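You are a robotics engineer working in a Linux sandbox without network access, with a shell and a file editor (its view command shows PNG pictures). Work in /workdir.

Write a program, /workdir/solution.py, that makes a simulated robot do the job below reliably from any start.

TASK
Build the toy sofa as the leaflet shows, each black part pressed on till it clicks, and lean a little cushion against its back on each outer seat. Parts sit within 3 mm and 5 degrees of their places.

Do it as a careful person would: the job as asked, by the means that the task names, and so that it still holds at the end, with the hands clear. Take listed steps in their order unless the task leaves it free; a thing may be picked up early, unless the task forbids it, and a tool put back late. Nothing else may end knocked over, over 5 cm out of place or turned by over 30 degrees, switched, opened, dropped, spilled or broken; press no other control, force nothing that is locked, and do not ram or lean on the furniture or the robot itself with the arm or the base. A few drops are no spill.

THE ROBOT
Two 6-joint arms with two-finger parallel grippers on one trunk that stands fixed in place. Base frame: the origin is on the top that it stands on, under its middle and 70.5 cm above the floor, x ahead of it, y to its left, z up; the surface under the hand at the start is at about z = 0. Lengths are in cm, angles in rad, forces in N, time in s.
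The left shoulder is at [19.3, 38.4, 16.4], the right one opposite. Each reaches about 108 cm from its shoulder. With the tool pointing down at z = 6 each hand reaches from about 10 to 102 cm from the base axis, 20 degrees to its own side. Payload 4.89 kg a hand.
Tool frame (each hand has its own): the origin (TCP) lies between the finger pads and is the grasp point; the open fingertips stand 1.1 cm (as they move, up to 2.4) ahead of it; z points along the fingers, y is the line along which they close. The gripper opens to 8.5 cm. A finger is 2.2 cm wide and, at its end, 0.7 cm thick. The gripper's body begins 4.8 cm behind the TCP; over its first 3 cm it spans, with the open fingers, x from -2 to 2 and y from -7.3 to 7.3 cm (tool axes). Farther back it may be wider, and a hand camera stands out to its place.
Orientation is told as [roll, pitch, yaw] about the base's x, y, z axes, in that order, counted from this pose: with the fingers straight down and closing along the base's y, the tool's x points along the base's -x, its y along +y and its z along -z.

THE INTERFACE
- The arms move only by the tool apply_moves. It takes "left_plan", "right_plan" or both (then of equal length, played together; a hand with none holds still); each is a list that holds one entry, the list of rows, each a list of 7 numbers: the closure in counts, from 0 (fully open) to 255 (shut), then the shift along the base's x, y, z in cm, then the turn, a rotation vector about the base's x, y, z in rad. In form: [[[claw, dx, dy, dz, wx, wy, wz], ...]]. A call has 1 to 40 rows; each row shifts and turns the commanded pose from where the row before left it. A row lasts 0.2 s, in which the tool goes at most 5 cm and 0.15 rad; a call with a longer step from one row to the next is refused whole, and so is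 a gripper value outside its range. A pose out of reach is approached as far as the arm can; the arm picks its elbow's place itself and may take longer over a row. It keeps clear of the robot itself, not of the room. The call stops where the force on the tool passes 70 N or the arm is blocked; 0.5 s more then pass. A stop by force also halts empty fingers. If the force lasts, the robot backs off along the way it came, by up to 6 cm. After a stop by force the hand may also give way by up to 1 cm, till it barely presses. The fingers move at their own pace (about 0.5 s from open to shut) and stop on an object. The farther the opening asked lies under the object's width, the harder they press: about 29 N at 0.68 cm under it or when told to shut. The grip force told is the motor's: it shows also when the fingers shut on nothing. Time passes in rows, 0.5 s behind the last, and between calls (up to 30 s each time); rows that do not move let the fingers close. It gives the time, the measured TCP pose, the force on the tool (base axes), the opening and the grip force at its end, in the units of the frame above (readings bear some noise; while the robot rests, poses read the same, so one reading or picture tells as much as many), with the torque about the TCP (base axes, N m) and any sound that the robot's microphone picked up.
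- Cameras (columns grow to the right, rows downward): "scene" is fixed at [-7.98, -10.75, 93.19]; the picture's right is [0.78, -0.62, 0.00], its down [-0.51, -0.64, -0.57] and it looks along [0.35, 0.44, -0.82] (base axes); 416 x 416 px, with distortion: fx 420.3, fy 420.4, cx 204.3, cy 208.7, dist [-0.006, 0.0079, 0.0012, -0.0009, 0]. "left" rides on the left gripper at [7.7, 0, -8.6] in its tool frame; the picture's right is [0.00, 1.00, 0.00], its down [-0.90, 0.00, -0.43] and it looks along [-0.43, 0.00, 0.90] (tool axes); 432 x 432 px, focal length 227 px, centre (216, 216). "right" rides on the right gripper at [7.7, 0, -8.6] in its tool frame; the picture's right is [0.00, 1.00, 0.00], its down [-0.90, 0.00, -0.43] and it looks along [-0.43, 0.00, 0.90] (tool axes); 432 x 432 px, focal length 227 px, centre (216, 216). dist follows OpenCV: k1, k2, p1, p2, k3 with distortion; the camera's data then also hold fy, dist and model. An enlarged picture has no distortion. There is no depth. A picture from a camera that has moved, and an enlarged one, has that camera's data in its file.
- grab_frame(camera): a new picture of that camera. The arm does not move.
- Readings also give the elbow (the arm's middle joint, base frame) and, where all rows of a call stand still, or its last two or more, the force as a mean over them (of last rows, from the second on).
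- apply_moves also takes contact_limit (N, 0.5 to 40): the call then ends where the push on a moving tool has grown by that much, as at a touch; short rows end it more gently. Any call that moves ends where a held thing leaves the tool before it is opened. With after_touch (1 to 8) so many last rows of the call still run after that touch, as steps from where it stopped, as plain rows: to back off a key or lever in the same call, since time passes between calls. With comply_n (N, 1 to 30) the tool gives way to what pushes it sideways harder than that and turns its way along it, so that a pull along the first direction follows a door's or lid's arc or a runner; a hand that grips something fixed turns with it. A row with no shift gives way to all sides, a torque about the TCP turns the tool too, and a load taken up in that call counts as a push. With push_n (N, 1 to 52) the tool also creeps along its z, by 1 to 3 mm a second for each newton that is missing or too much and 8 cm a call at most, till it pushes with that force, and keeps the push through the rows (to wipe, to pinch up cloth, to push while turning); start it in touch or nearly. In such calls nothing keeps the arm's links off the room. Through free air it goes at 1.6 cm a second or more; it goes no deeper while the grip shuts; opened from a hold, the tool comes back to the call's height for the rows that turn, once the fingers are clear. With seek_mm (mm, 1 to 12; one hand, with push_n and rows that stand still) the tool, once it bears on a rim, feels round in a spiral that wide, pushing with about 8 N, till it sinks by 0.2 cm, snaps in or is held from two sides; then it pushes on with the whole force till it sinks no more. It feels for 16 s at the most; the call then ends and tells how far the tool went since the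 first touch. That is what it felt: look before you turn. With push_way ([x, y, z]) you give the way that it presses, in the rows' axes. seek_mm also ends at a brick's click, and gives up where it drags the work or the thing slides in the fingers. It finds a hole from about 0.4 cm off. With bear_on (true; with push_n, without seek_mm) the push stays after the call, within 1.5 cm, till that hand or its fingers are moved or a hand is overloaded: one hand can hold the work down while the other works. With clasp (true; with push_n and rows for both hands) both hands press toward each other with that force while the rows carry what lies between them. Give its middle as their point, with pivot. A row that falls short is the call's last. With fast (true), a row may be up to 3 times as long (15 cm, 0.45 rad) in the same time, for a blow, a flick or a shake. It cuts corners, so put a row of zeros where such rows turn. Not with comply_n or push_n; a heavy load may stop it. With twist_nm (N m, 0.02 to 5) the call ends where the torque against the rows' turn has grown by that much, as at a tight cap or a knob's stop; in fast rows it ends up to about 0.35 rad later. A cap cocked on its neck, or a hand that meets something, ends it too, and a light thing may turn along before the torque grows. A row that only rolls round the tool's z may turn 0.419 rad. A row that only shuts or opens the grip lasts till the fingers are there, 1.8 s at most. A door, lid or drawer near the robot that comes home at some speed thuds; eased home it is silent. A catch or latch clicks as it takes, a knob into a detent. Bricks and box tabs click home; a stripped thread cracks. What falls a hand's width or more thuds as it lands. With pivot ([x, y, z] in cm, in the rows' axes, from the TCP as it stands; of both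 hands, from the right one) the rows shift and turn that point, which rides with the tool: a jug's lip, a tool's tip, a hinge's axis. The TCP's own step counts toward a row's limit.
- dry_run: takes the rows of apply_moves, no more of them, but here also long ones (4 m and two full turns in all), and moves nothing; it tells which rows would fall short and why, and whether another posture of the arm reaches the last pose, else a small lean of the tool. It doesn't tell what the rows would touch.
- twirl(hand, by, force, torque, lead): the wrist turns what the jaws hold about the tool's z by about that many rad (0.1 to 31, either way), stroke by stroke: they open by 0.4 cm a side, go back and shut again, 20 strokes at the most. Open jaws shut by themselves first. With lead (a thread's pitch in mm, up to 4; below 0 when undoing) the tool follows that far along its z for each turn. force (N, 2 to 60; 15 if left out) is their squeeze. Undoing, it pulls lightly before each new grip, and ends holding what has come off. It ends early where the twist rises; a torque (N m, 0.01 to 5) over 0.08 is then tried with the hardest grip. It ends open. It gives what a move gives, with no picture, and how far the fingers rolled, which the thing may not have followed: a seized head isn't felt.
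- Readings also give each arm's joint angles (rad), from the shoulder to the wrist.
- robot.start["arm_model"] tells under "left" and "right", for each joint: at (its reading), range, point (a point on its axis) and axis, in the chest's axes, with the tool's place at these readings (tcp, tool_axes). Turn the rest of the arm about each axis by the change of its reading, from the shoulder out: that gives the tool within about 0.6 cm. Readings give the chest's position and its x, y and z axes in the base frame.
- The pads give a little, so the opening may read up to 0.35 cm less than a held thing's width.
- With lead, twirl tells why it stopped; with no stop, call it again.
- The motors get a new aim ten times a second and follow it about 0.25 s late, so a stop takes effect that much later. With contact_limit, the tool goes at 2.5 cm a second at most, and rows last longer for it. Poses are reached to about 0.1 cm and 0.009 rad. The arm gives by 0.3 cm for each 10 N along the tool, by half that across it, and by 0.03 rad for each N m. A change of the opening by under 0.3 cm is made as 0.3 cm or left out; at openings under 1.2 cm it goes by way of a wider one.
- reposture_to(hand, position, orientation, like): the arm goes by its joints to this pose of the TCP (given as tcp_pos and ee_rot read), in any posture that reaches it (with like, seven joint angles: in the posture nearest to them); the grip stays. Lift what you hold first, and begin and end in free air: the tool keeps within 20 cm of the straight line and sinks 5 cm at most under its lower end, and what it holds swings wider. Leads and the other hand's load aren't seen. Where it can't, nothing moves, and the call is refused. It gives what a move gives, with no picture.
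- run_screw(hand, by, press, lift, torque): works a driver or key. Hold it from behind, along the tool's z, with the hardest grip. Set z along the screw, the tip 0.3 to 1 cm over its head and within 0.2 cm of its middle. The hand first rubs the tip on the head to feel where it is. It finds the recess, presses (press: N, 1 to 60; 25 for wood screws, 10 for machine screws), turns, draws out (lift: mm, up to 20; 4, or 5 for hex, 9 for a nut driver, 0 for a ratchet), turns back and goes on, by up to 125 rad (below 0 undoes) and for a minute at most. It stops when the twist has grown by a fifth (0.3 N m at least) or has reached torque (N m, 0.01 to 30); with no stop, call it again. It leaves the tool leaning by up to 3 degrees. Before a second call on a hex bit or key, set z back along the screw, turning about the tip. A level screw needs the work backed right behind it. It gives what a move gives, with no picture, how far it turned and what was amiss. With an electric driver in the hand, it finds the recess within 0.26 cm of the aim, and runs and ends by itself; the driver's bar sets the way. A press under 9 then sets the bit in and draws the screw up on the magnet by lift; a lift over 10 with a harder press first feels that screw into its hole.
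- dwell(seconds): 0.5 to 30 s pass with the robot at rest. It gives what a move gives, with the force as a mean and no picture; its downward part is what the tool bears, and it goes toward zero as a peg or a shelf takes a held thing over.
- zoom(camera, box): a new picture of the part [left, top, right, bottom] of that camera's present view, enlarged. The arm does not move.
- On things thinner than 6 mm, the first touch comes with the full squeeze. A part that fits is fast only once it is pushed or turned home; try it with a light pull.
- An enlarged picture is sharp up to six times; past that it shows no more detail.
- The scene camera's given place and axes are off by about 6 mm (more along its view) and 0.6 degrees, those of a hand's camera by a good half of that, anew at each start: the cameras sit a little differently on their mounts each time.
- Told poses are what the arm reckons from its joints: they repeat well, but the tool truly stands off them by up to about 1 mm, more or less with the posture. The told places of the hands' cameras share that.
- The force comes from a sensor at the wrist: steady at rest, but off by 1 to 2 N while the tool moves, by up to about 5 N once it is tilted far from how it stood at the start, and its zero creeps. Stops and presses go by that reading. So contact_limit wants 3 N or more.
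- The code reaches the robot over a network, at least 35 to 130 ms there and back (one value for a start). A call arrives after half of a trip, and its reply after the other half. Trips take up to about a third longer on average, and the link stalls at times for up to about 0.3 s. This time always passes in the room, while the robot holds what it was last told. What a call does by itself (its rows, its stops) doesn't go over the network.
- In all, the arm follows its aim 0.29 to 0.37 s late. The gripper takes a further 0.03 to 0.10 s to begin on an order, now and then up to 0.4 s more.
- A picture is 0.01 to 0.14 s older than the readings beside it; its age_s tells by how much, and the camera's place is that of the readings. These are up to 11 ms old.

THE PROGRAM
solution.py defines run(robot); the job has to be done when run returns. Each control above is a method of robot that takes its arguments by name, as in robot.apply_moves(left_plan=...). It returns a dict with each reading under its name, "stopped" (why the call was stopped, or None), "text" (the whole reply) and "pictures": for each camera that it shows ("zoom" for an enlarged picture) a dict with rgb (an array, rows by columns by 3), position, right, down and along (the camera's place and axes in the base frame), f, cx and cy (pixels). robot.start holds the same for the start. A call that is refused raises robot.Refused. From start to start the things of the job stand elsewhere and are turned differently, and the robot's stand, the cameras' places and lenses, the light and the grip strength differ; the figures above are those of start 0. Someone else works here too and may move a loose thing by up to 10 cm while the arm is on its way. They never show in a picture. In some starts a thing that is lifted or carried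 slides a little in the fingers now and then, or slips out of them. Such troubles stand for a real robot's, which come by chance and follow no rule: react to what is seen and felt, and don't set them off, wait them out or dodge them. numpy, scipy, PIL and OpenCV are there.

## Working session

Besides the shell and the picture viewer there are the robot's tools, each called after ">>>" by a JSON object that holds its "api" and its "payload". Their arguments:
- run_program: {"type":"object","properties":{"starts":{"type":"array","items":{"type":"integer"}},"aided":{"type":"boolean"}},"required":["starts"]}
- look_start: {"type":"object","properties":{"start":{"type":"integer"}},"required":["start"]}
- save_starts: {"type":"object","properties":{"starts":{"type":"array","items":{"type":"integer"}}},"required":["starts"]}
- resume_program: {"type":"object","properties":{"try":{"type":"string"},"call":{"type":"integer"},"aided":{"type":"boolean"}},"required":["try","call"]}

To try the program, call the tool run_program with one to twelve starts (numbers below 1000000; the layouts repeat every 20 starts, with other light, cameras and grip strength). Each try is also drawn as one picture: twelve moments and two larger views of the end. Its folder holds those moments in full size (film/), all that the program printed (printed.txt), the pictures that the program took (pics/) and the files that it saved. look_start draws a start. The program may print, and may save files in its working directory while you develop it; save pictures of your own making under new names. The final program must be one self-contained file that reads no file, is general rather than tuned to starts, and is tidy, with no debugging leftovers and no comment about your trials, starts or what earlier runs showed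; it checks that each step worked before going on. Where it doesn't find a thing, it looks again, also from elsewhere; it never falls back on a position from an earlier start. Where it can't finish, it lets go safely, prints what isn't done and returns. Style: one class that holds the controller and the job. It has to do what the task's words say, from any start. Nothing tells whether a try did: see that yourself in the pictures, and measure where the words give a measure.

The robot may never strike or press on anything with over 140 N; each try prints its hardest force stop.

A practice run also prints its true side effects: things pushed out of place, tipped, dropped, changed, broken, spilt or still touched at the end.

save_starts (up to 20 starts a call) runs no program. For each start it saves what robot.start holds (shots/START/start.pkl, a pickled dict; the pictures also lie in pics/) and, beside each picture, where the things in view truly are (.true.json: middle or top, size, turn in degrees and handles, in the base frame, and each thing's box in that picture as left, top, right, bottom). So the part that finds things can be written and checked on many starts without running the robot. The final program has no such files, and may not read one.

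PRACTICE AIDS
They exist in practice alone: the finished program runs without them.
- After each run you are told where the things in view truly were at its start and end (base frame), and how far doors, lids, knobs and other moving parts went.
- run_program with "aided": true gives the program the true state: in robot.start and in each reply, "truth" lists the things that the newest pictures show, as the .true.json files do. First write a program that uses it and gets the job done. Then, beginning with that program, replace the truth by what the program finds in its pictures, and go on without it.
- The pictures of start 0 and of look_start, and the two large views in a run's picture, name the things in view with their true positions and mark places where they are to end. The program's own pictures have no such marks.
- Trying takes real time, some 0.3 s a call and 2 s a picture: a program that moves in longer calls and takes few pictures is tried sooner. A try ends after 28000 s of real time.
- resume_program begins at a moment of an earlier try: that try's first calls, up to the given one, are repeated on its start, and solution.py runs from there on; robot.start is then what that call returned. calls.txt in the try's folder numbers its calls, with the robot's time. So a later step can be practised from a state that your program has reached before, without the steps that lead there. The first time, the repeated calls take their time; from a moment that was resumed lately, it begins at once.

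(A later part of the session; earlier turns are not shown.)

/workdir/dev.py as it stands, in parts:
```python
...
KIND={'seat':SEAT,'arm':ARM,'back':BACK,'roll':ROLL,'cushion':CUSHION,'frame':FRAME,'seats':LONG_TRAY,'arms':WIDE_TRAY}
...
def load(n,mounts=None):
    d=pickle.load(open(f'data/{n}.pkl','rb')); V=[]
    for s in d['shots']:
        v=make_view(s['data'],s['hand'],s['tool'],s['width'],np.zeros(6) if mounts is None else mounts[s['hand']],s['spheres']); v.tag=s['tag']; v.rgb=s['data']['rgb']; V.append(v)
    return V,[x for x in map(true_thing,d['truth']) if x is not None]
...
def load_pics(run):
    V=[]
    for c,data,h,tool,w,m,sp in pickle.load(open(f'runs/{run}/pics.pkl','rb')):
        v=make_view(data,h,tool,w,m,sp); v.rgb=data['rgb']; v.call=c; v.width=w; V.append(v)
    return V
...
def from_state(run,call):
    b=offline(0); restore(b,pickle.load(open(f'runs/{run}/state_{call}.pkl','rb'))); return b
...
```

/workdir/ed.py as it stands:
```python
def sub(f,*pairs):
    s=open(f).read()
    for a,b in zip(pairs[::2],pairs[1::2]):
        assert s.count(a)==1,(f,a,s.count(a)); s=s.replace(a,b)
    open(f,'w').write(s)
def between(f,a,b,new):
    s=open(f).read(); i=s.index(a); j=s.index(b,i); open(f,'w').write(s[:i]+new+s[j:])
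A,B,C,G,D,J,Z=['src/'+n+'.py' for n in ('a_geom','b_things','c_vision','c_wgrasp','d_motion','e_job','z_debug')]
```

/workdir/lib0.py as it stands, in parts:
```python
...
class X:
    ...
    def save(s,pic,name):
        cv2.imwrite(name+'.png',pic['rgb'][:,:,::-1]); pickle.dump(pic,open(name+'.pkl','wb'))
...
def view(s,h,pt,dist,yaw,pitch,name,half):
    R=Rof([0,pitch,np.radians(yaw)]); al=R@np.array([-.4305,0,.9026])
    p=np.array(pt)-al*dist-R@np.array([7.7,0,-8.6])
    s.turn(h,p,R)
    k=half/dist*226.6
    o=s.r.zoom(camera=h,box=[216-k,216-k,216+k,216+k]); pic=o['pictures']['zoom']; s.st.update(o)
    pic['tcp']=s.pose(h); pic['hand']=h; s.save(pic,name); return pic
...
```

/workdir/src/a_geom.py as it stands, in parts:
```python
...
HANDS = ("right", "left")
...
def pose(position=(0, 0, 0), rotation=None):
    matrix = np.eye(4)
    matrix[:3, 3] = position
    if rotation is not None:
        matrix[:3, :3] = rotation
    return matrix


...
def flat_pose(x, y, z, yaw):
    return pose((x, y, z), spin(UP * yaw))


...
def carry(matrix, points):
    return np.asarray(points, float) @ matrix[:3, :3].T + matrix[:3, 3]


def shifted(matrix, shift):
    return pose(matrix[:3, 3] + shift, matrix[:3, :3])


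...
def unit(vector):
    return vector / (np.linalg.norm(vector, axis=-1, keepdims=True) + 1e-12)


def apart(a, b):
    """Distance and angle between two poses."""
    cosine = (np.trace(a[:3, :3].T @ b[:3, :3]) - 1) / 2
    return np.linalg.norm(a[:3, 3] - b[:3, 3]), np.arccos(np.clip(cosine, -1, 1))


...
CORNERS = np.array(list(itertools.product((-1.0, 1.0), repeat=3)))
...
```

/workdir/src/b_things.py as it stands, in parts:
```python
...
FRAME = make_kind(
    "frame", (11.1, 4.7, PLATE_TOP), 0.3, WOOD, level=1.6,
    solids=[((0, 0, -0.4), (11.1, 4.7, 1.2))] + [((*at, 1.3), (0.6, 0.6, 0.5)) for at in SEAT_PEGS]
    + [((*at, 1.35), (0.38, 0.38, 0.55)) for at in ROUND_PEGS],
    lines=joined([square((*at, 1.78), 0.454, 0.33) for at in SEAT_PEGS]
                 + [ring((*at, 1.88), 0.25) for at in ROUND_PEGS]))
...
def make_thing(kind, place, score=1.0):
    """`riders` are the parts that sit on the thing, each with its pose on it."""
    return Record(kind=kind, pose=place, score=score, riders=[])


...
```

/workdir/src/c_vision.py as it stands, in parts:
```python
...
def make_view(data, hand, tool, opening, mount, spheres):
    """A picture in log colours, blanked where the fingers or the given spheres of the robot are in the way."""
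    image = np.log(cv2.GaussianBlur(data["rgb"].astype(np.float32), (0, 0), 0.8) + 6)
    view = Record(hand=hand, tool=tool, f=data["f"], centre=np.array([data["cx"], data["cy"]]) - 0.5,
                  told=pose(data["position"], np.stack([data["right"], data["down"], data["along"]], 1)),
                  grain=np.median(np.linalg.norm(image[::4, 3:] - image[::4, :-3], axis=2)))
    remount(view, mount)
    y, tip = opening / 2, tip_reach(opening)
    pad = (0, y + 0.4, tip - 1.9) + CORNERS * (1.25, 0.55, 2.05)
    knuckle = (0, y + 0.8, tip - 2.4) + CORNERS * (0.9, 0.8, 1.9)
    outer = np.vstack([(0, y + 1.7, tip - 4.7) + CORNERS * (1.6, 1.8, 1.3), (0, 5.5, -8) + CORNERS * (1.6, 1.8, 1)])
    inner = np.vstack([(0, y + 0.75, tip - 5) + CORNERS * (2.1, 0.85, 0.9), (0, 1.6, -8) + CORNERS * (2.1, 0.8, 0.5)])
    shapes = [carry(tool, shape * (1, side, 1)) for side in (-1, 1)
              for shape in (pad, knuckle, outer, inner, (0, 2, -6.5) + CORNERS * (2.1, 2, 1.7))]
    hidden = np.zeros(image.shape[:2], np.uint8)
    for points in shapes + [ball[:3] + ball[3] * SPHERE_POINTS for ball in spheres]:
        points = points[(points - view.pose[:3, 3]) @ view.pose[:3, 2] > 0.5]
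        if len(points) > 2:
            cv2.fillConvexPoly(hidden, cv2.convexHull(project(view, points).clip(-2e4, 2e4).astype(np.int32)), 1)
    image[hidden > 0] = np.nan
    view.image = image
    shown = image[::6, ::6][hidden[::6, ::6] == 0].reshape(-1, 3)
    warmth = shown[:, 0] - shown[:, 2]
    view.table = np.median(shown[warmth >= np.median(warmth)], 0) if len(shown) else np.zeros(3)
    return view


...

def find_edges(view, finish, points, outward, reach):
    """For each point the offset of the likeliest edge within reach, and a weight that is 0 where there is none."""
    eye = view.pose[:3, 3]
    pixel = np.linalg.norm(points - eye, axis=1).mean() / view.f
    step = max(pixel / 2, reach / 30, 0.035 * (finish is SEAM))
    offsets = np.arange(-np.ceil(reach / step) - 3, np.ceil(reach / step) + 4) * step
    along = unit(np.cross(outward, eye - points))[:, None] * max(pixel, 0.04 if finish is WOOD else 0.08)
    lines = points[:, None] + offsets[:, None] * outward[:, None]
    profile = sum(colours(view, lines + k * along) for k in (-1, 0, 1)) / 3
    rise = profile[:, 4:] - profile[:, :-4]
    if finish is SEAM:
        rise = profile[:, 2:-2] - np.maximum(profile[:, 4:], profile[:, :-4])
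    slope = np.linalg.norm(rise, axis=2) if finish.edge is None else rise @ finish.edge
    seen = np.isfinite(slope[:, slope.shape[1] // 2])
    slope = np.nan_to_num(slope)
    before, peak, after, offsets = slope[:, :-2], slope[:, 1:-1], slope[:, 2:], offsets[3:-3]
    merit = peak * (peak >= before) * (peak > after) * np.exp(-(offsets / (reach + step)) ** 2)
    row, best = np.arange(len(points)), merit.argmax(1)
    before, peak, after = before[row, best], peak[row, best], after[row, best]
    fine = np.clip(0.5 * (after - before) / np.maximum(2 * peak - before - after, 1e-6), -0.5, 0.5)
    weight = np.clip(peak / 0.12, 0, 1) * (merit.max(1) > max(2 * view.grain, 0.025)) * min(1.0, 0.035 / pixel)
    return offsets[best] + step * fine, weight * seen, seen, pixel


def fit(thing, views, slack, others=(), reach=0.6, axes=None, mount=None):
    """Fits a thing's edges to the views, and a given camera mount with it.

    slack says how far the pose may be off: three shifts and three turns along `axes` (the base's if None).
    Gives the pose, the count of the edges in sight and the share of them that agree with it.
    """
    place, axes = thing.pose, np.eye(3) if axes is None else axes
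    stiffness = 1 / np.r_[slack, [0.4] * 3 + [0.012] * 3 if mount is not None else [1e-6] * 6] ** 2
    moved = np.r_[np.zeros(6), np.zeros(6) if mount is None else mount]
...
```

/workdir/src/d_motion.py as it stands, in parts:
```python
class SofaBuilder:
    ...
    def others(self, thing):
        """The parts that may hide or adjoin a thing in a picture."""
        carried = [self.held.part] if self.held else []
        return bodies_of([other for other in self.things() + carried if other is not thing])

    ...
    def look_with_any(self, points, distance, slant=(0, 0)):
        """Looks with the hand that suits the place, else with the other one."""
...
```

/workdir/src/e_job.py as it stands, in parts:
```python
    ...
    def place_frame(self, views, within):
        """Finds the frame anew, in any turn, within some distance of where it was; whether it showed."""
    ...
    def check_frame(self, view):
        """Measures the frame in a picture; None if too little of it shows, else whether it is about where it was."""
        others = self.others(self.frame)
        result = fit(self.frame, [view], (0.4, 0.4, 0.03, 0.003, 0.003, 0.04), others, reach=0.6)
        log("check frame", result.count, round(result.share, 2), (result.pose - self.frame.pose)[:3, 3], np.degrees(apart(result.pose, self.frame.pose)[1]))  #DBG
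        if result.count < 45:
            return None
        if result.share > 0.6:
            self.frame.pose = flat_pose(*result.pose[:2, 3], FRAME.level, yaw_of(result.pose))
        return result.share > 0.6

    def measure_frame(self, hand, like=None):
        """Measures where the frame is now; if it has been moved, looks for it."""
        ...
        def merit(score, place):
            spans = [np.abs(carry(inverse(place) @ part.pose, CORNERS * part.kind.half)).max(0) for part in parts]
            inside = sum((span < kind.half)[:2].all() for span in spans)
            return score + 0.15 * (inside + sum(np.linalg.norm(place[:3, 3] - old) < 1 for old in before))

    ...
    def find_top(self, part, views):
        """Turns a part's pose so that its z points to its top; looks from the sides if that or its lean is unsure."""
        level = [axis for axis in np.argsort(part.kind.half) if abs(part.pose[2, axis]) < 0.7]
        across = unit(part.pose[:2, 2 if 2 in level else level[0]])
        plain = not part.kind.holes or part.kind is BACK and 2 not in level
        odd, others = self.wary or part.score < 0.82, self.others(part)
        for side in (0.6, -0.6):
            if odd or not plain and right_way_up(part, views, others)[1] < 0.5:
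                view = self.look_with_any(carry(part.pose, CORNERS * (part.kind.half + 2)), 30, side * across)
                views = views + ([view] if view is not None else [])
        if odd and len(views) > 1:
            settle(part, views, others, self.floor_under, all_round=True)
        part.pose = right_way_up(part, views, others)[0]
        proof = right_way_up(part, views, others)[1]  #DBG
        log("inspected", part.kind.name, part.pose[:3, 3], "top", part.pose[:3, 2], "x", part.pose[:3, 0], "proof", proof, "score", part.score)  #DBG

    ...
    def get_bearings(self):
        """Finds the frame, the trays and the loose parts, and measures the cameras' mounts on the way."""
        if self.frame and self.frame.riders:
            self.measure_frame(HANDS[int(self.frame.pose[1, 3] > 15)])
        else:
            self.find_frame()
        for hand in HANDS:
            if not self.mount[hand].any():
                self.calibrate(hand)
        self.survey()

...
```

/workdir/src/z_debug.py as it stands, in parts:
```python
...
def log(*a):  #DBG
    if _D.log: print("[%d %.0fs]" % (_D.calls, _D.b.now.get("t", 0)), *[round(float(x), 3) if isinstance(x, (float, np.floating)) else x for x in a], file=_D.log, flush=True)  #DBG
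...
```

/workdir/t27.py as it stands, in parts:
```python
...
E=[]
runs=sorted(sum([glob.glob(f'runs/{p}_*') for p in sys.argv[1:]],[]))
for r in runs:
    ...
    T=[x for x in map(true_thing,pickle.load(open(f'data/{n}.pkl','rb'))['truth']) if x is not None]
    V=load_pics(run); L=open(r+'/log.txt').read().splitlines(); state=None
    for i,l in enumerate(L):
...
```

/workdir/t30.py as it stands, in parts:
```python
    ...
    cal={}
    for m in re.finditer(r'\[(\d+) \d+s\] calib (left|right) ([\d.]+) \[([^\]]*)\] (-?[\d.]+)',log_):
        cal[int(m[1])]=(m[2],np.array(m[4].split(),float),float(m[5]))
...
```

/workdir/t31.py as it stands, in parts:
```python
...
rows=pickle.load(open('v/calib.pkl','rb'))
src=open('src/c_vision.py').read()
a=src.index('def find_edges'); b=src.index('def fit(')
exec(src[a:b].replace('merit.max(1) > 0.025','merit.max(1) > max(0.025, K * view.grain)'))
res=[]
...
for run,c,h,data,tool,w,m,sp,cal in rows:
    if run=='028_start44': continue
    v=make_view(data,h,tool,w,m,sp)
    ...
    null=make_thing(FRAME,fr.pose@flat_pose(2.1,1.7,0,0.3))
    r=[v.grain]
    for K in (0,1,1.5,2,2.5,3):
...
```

```bash
cd /workdir && time python3 t27.py 026 028 2>&1 | grep -v start44; cat > t34.py <<'E'
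exec(open('dev.py').read())
import re,os
src=open('src/c_vision.py').read()
a=src.index('def find_edges'); b_=src.index('def fit(')
exec(src[a:b_].replace('2 * view.grain','K * view.grain'))
R=[]
for r in sorted(sum([glob.glob(f'runs/{p}_*') for p in sys.argv[1:]],[])):
    run=r[5:]
    if run=='028_start44': continue
    V={v.call:v for v in load_pics(run)}; state=None; first=False
    for l in open(r+'/log.txt').read().splitlines():
        m=re.match(r'\[(\d+)',l)
        if not m: continue
        c=int(m.group(1))
        if '=====' in l: state=c; b=from_state(run,state); n=0
        if 'check frame' in l and c in V and state:
            n+=1
            if n>2: continue
            cnt,sh=map(float,l.split('check frame')[1].split()[:2])
            v=V[c]; row=[v.grain,len(b.frame.riders),n,sh]
            for K in (0,2):
                row.append(fit(b.frame,[v],(0.4,0.4,0.03,0.003,0.003,0.04),b.others(b.frame),reach=.6).share)
            for K in (0,2):
                null=make_thing(FRAME,b.frame.pose@flat_pose(2.5,0,0,0)); null.riders=b.frame.riders
                row.append(fit(null,[v],(0.4,0.4,0.03,0.003,0.003,0.04),b.others(b.frame),reach=.6).share)
            R.append(row)
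            if row[5]<.66: print(run,c,np.array(row))
R=np.array(R); np.save('v/R.npy',R)
print(len(R),'mean',R.mean(0),'\nmin',R.min(0),'\nmax',R.max(0),'\n95',np.percentile(R,95,axis=0))
E
time python3 t34.py 025 026 028
```

```text
026_start38 236 back err 0.13 lean 0.0 change 0.02 score 0.72 [34.81 30.57  3.78]
028_start42 114 seat err 0.49 lean 0.0 change 0.00 score 0.68 [ 27.91 -18.01   1.48]
028_start42 247 arm err 0.11 lean 0.0 change 0.01 score 0.74 [20.08 20.82  1.58]
028_start42 379 back err 2.24 lean 34.7 change 0.04 score 0.59 [26.39 28.11  2.99]
028_start42 415 back err 55.91 lean 0.0 change 0.01 score 0.65 [ 27.88 -26.81   3.78]
028_start42 454 head roll err 0.80 lean 0.0 change 0.00 score 0.95 [22.1  28.16  1.7 ]
229 mean [0.14 0.14 0.93] 95% [0.45 0.44]
025_start20 183 [0.06 2.   2.   0.95 0.72 0.43 0.53 0.19]
025_start20 337 [0.09 5.   2.   0.99 0.78 0.56 0.64 0.31]
025_start21 250 [0.07 5.   2.   0.97 0.78 0.59 0.64 0.43]
025_start22 278 [0.1  5.   2.   0.94 0.81 0.48 0.7  0.27]
025_start23 286 [0.09 5.   2.   0.94 0.8  0.57 0.68 0.38]
025_start25 223 [0.05 5.   2.   0.95 0.78 0.6  0.65 0.44]
025_start26 194 [0.05 4.   2.   0.97 0.71 0.54 0.69 0.28]
025_start26 219 [0.03 5.   2.   0.95 0.69 0.59 0.48 0.33]
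025_start29 318 [0.04 5.   2.   0.98 0.71 0.54 0.6  0.37]
025_start29 360 [0.04 5.   2.   0.98 0.75 0.56 0.57 0.43]
025_start30 219 [0.09 5.   2.   0.98 0.84 0.51 0.68 0.32]
025_start37 218 [0.11 5.   2.   0.98 0.73 0.53 0.64 0.41]
026_start24 240 [0.04 5.   2.   0.97 0.7  0.57 0.62 0.43]
026_start28 254 [0.06 5.   2.   0.98 0.73 0.58 0.58 0.36]
026_start31 235 [0.04 4.   2.   0.97 0.66 0.49 0.64 0.31]
026_start31 256 [0.07 5.   1.   0.79 0.79 0.65 0.44 0.34]
026_start31 261 [0.05 5.   2.   0.94 0.71 0.55 0.53 0.36]
026_start32 231 [0.07 5.   2.   1.   0.75 0.57 0.58 0.37]
026_start33 243 [0.06 5.   2.   0.95 0.75 0.58 0.61 0.4 ]
026_start33 296 [0.06 7.   2.   0.86 0.76 0.5  0.47 0.33]
026_start34 147 [0.06 2.   2.   0.86 0.75 0.65 0.59 0.38]
026_start34 252 [0.07 4.   2.   0.99 0.83 0.63 0.73 0.42]
026_start34 276 [0.06 5.   2.   0.98 0.77 0.58 0.57 0.39]
026_start35 258 [0.04 5.   2.   0.94 0.71 0.57 0.56 0.33]
026_start36 175 [0.04 3.   2.   0.94 0.7  0.6  0.48 0.26]
026_start36 251 [0.04 5.   2.   0.97 0.73 0.59 0.53 0.42]
026_start38 251 [0.07 5.   2.   0.98 0.79 0.54 0.64 0.31]
026_start39 135 [0.06 2.   2.   0.83 0.73 0.64 0.59 0.34]
026_start39 278 [0.05 5.   2.   1.   0.76 0.63 0.63 0.39]
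026_start39 332 [0.06 7.   2.   0.88 0.73 0.57 0.47 0.38]
026_start49 252 [0.04 5.   2.   0.95 0.72 0.58 0.55 0.42]
028_start40 296 [0.03 5.   2.   0.95 0.74 0.61 0.49 0.4 ]
028_start41 216 [0.04 5.   2.   1.   0.78 0.62 0.59 0.41]
028_start42 430 [0.07 5.   2.   0.99 0.79 0.58 0.7  0.34]
028_start42 525 [0.06 8.   2.   0.87 0.74 0.62 0.53 0.38]
028_start43 297 [0.04 5.   2.   0.99 0.72 0.61 0.55 0.41]
028_start45 228 [0.06 5.   2.   0.99 0.79 0.55 0.67 0.43]
028_start46 194 [0.07 4.   2.   0.86 0.7  0.45 0.7  0.31]
028_start46 220 [0.04 5.   2.   0.96 0.73 0.57 0.55 0.34]
028_start47 246 [0.06 5.   2.   0.99 0.79 0.6  0.59 0.37]
028_start48 325 [0.05 5.   2.   0.98 0.77 0.57 0.56 0.35]
028_start50 244 [0.06 5.   2.   0.96 0.72 0.57 0.59 0.34]
028_start57 258 [0.05 5.   2.   0.94 0.68 0.49 0.5  0.31]
578 mean [0.05 3.92 1.49 0.92 0.89 0.83 0.64 0.47] 
min [0.02 0.   1.   0.75 0.66 0.43 0.41 0.19] 
max [0.13 8.   2.   1.   1.   1.   0.9  0.74] 
95 [0.08 8.   2.   0.99 0.97 0.96 0.79 0.62]
real	3m14.685s
user	3m9.017s
sys	0m3.128s

real	2m34.418s
user	2m29.411s
sys	0m3.265s
```

```bash
cd /workdir && cat > t35.py <<'E'
exec(open('dev.py').read())
np.set_printoptions(precision=3)
for run in ('025_start22','025_start37','028_start44','028_start41','026_start33'):
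    P=pickle.load(open(f'runs/{run}/pics.pkl','rb'))
    for hand in HANDS:
      for zoomed in (0,1):
        D=[];Bv=[]
        for c,data,h,tool,w,m,sp in P:
            if h!=hand or (data['f']>400)!=zoomed: continue
            im=np.log(cv2.GaussianBlur(data["rgb"].astype(np.float32), (0, 0), 0.8) + 6)
            D.append(np.linalg.norm(im[::4,3:]-im[::4,:-3],axis=2).ravel()); Bv.append(im[::4,3:].mean(2).ravel())
        if not D: continue
        D=np.hstack(D);Bv=np.exp(np.hstack(Bv))
        e=[10,16,24,36,54,80,120,180]
        print(run,hand,zoomed,np.array([np.median(D[(Bv>a)&(Bv<b)]) if ((Bv>a)&(Bv<b)).sum()>100 else 0 for a,b in zip(e,e[1:])]))
E
python3 t35.py
```

```text
025_start22 right 0 [0.234 0.166 0.14  0.087 0.054 0.04  0.027]
025_start22 right 1 [0.22  0.145 0.115 0.078 0.046 0.033 0.023]
025_start22 left 0 [0.086 0.08  0.05  0.031 0.025 0.019 0.014]
025_start22 left 1 [0.071 0.05  0.044 0.031 0.021 0.014 0.011]
025_start37 right 0 [0.094 0.086 0.068 0.035 0.022 0.021 0.014]
025_start37 right 1 [0.076 0.06  0.052 0.035 0.021 0.014 0.015]
025_start37 left 0 [0.239 0.186 0.137 0.083 0.053 0.047 0.031]
025_start37 left 1 [0.23  0.165 0.115 0.072 0.049 0.036 0.024]
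028_start44 right 0 [0.258 0.167 0.136 0.081 0.05  0.04  0.055]
028_start44 right 1 [0.201 0.144 0.115 0.064 0.045 0.036 0.036]
028_start44 left 0 [0.103 0.068 0.054 0.047 0.024 0.019 0.021]
028_start44 left 1 [0.116 0.069 0.056 0.036 0.021 0.018 0.013]
028_start41 right 0 [0.12  0.078 0.058 0.045 0.027 0.021 0.017]
028_start41 right 1 [0.089 0.07  0.058 0.041 0.023 0.017 0.016]
028_start41 left 0 [0.16  0.108 0.092 0.054 0.033 0.03  0.028]
028_start41 left 1 [0.132 0.089 0.076 0.049 0.03  0.022 0.019]
026_start33 right 0 [0.197 0.125 0.095 0.063 0.037 0.03  0.02 ]
026_start33 right 1 [0.164 0.107 0.083 0.059 0.035 0.025 0.018]
026_start33 left 0 [0.177 0.113 0.081 0.075 0.038 0.03  0.029]
026_start33 left 1 [0.132 0.081 0.063 0.06  0.03  0.021 0.015]
```

```bash
cd /workdir && cat > e8.py <<'E'
exec(open('ed.py').read())
sub(C,'''    image = np.log(cv2.GaussianBlur(data["rgb"].astype(np.float32), (0, 0), 0.8) + 6)
''','''    smooth = cv2.GaussianBlur(data["rgb"].astype(np.float32), (0, 0), 0.8)
    image = np.log(smooth + 6)
''','np.median(np.linalg.norm(image[::4, 3:] - image[::4, :-3], axis=2))','np.median(np.linalg.norm(smooth[::4, 3:] - smooth[::4, :-3], axis=2))',
'''    weight = np.clip(peak / 0.12, 0, 1) * (merit.max(1) > max(2 * view.grain, 0.025)) * min(1.0, 0.035 / pixel)
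''','''    noise = 2 * view.grain * np.exp(-profile[row, best + 3].mean(1))
    weight = np.clip(peak / 0.12, 0, 1) * (merit.max(1) > np.maximum(noise, 0.025)) * min(1.0, 0.035 / pixel)
''')
sub(J,'''        if self.frame and self.frame.riders:
            self.measure_frame(HANDS[int(self.frame.pose[1, 3] > 15)])
''','''        if self.frame and self.frame.riders:
            view = self.look_with_any(carry(self.frame.pose, CORNERS * (20, 17, 1)), 42)
            if view is not None:
                self.place_frame([view], 12)
            self.measure_frame(HANDS[int(self.frame.pose[1, 3] > 15)])
''')
E
python3 e8.py; cat > t36.py <<'E'
# hover shares: true and displaced, for thresholds K
exec(open('dev.py').read())
import re,os
src=open('src/c_vision.py').read()
a=src.index('def find_edges'); b_=src.index('def fit(')
exec(src[a:b_].replace('2 * view.grain','K * view.grain'))
R={}
rng=np.random.default_rng(0)
for r in sorted(sum([glob.glob(f'runs/{p}_*') for p in sys.argv[1:]],[])):
    run=r[5:]
    if run=='028_start44': continue
    V={v.call:v for v in load_pics(run)}; state=None
    for l in open(r+'/log.txt').read().splitlines():
        m=re.match(r'\[(\d+)',l)
        if not m: continue
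        c=int(m.group(1))
        if '=====' in l: state=c; b=from_state(run,state); P=None
        if ' inspected ' in l:
            kind=KIND[l.split('inspected ')[1].split(' [')[0].split()[-1]]
            p,z,x=[np.array(s.split(),float) for s in re.findall(r'\[([^\]]*)\]',l)[1:4]]
            z=unit(z); x=unit(x-z*(x@z)); P=pose(p,np.c_[x,np.cross(z,x),z])
        if ' hover ' in l and c in V and P is not None:
            cnt,sh=map(float,l.split('hover')[1].split()[:2])
            if sh<.6: continue
            v=V[c]; row=[sh]
            b.loose=[t for t in b.loose if np.linalg.norm(t.pose[:2,3]-P[:2,3])>1.5]; O=b.others(None)
            ang=rng.random()*6.3; d=np.r_[np.cos(ang),np.sin(ang),0]*rng.uniform(2,4)
            F=[]
            for K in (0,1,1.5,2):
                F.append(fit(make_thing(kind,P),[v],(0.3,0.3,0.05,0.01,0.01,0.05),O,reach=.5)); row.append(F[-1].share)
            for K in (0,1,1.5,2):
                row.append(fit(make_thing(kind,shifted(P,d)),[v],(0.3,0.3,0.05,0.01,0.01,0.05),O,reach=.5).share)
            row.append(apart(F[0].pose,F[-1].pose)[0])
            R.setdefault(kind.name,[]).append(row); P=None
for k,r in R.items():
    r=np.array(r); print(k,len(r),'\n mean',r.mean(0),'\n min ',r.min(0),'\n max ',r.max(0))
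E
(python3 t36.py 025 026 028 > v/t36.txt 2>&1 &); sed -i "s/exec(src\[a:b\].replace('merit.max(1) > 0.025'.*/exec(src[a:b].replace('2 * view.grain','K * view.grain'))/; /v.grain=np/d; s/r=\[v.grain\]/r=[v.grain\/100]/" t31.py; python3 t31.py; sleep 60; cat v/t36.txt
```

```text
0.01 0.015 51 true min [0.845 0.845 0.845 0.845 0.836 0.836] mean [0.92  0.92  0.919 0.916 0.912 0.909] 
      null max [0.557 0.529 0.471 0.348 0.247 0.191] mean [0.346 0.338 0.259 0.154 0.106 0.084]
0.015 0.02 81 true min [0.596 0.596 0.601 0.573 0.547 0.547] mean [0.885 0.885 0.881 0.875 0.871 0.866] 
      null max [0.656 0.586 0.429 0.299 0.278 0.258] mean [0.403 0.37  0.251 0.164 0.119 0.096]
0.02 0.025 60 true min [0.688 0.688 0.689 0.688 0.665 0.661] mean [0.892 0.891 0.886 0.882 0.876 0.871] 
      null max [0.769 0.692 0.473 0.256 0.174 0.181] mean [0.543 0.457 0.254 0.139 0.089 0.071]
0.025 0.03 44 true min [0.665 0.624 0.546 0.532 0.5   0.486] mean [0.894 0.89  0.881 0.87  0.861 0.853] 
      null max [0.819 0.645 0.404 0.253 0.202 0.149] mean [0.629 0.467 0.257 0.131 0.083 0.061]
0.03 0.04 20 true min [0.683 0.683 0.647 0.601 0.555 0.532] mean [0.867 0.859 0.85  0.838 0.829 0.818] 
      null max [0.734 0.564 0.333 0.198 0.127 0.108] mean [0.622 0.386 0.189 0.106 0.074 0.059]
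seat 107 
 mean [0.96 0.96 0.94 0.9  0.87 0.21 0.12 0.1  0.09 0.01] 
 min  [0.64 0.66 0.56 0.35 0.35 0.   0.   0.   0.   0.  ] 
 max  [1.   1.   1.   1.   1.   0.65 0.65 0.61 0.61 0.22]
arm 133 
 mean [0.96 0.96 0.93 0.89 0.84 0.22 0.12 0.1  0.08 0.02] 
 min  [0.69 0.67 0.63 0.52 0.39 0.   0.   0.   0.   0.  ] 
 max  [1.   1.   1.   1.   1.   0.83 0.65 0.59 0.57 0.25]
back 33 
 mean [0.91 0.92 0.91 0.89 0.86 0.37 0.21 0.18 0.16 0.01] 
 min  [0.64 0.64 0.63 0.43 0.39 0.   0.   0.   0.   0.  ] 
 max  [1.   1.   1.   0.99 1.   0.82 0.79 0.78 0.78 0.07]
head roll 30 
 mean [0.98 0.98 0.97 0.92 0.86 0.09 0.05 0.04 0.04 0.01] 
 min  [0.92 0.92 0.89 0.68 0.47 0.   0.   0.   0.   0.  ] 
 max  [1.   1.   1.   1.   1.   0.42 0.37 0.34 0.34 0.03]
cushion 60 
 mean [0.8  0.79 0.78 0.76 0.75 0.28 0.2  0.16 0.13 0.01] 
 min  [0.66 0.61 0.61 0.61 0.61 0.05 0.   0.   0.   0.  ] 
 max  [1.   1.   1.   1.   1.   0.76 0.57 0.49 0.43 0.03]
```

```bash
cd /workdir && cat > e9.py <<'E'
exec(open('ed.py').read())
sub(C,'''    noise = 2 * view.grain * np.exp(-profile[row, best + 3].mean(1))
''','''    noise = view.grain * np.exp(-profile[row, best + 3].mean(1)) * (2 if finish.edge is None else 1)
''')
E
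python3 e9.py; sed -i "s/exec(src\[a:b_\].replace('2 \* view.grain','K \* view.grain'))/exec(src[a:b_].replace('= view.grain','= K \/ 2 * view.grain'))/; s/if n>2: continue/if n>1: continue/; s/row\[5\]<.66/row[5]<.72/" t34.py; (python3 t34.py 025 026 028 > v/t34.txt 2>&1 &); python3 t27.py 026 028 2>&1 | grep -v start44; cat v/t34.txt; ls runs/028_start67/; cat build.py; cat x.py
```

```text
026_start38 236 back err 0.14 lean 0.0 change 0.03 score 0.72 [34.82 30.57  3.78]
028_start42 114 seat err 0.10 lean 0.0 change 0.58 score 0.89 [ 27.94 -18.59   1.47]
028_start42 247 arm err 0.11 lean 0.0 change 0.01 score 0.74 [20.08 20.83  1.58]
028_start42 379 back err 2.23 lean 34.5 change 0.03 score 0.59 [26.4  28.13  2.99]
028_start42 415 back err 55.92 lean 0.0 change 0.01 score 0.70 [ 27.88 -26.82   3.79]
028_start42 454 head roll err 0.80 lean 0.0 change 0.00 score 0.92 [22.1  28.16  1.7 ]
229 mean [0.14 0.14 0.93] 95% [0.35 0.44]
028_start57 283 [1.69 6.   1.   0.75 0.75 0.72 0.57 0.46]
293 mean [2.18 3.92 1.   0.92 0.91 0.9  0.63 0.48] 
min [1.22 0.   1.   0.75 0.75 0.72 0.42 0.34] 
max [3.7  8.   1.   0.99 0.99 0.99 0.83 0.73] 
95 [3.37 8.   1.   0.97 0.97 0.97 0.76 0.61]
calls.txt
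film
film.png
log.txt
pics
pics.pkl
printed.txt
solution.py
state_100.pkl
state_123.pkl
state_149.pkl
state_161.pkl
state_52.pkl
state_75.pkl
import sys,glob,re
src=''.join(open(f).read() for f in sorted(glob.glob('src/*.py')))
a=sys.argv[1:]
if a[:1]==['final']:
    src=''.join(l for l in src.splitlines(True) if '#DBG' not in l)
elif a:   # try-dir call [extra file]
    src+='RESUME = (%s, %r)\n'%(a[1],open(glob.glob(f'runs/{a[0]}/state_{a[1]}.pkl')[0],'rb').read())
    if a[2:]: src+=open(a[2]).read()
compile(src,'solution.py','exec'); open('solution.py','w').write(src); print(len(src.splitlines()),'lines')
_look=SofaBuilder.look
def look(self,hand,points,distance,slant=(0,0),like=None):
    keep=np.nan_to_num
    if like is not None and self.open_steps()[0].name=='right arm': np.nan_to_num=lambda a,**k: 0*keep(a) if np.shape(a)==(2160,) else keep(a,**k)
    try: return _look(self,hand,points,distance,slant,like)
    finally: np.nan_to_num=keep
SofaBuilder.look=look
```

```bash
cd /workdir; python3 build.py 028_start67 149
```

```text
1833 lines
```

>>> {"api": "resume_program", "payload": {"try": "028_start67", "call": 149}}

```text
start 67: the program ran to its end; ended at 573 s after 200 calls; force stops 0; side effects: none; picture: runs/029_start67/film.png
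truly, at the start (base frame, cm): toy sofa frame middle [32.1, 42.7, 1.8], turned 2.0 degrees; toy cushion middle [41.3, 24.8, 2.8], turned -85.0 degrees; toy cushion middle [42.0, 17.4, 2.8], turned -85.0 degrees; toy sofa seat middle [17.8, 17.5, 1.5], turned -81.0 degrees; toy sofa seat middle [26.2, 21.1, 1.5], turned -84.0 degrees; toy sofa seat middle [35.1, 19.1, 1.5], turned -87.0 degrees; toy sofa arm middle [19.6, 80.6, 2.8], turned -79.0 degrees; toy sofa back middle [28.7, 72.6, 4.2], turned -87.0 degrees; toy head roll middle [22.2, 71.7, 1.7], turned 45.0 degrees; yellow stacking ring middle [45.0, 2.5, 6.1], turned -90.0 degrees; orange stacking ring middle [45.0, 2.5, 4.3], turned -90.0 degrees; red stacking ring middle [45.0, 2.5, 2.5], turned -90.0 degrees; toy sofa leaflet middle [60.5, 31.3, 13.3], turned -85.0 degrees; shape sorter lid middle [41.3, -16.5, 8.9], turned to -0.0 degrees (shut 0.0, open 115.0); ring stacker middle [45.0, 2.5, 7.2], turned -90.0 degrees; green stacking ring middle [31.5, 3.5, 0.9], turned -90.0 degrees
truly, at the end (base frame, cm): toy sofa frame middle [32.0, 42.7, 1.8], turned 1.0 degrees; toy cushion middle [37.7, 44.3, 6.7], turned 1.0 degrees; toy cushion middle [26.3, 44.1, 6.7], turned 1.0 degrees; toy sofa seat middle [32.0, 42.1, 3.4], turned -89.0 degrees; toy sofa seat middle [26.2, 42.0, 3.4], turned -88.0 degrees; toy sofa seat middle [37.8, 42.3, 3.4], turned 1.0 degrees; toy sofa arm middle [42.0, 41.8, 4.7], turned -179.0 degrees; toy sofa arm middle [22.1, 41.4, 4.7], turned 1.0 degrees; toy sofa back middle [31.9, 46.2, 6.1], turned -179.0 degrees; toy head roll middle [31.9, 46.2, 10.2], turned 1.0 degrees
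truly, parts that move: shape sorter lid turns from 0 (shut) to 115 (open) degrees: -0 at the start, -0 to -0 on the way, -0 at the end
Trying the right arm anew: the left hand was stopped on its way: stopped in row 6 (left hand): the arm was blocked (arm near the robot's body); the commanded pose is now the measured one.
The sofa is built.
```

```bash
cd /workdir && python3 build.py
```

```text
1832 lines
```

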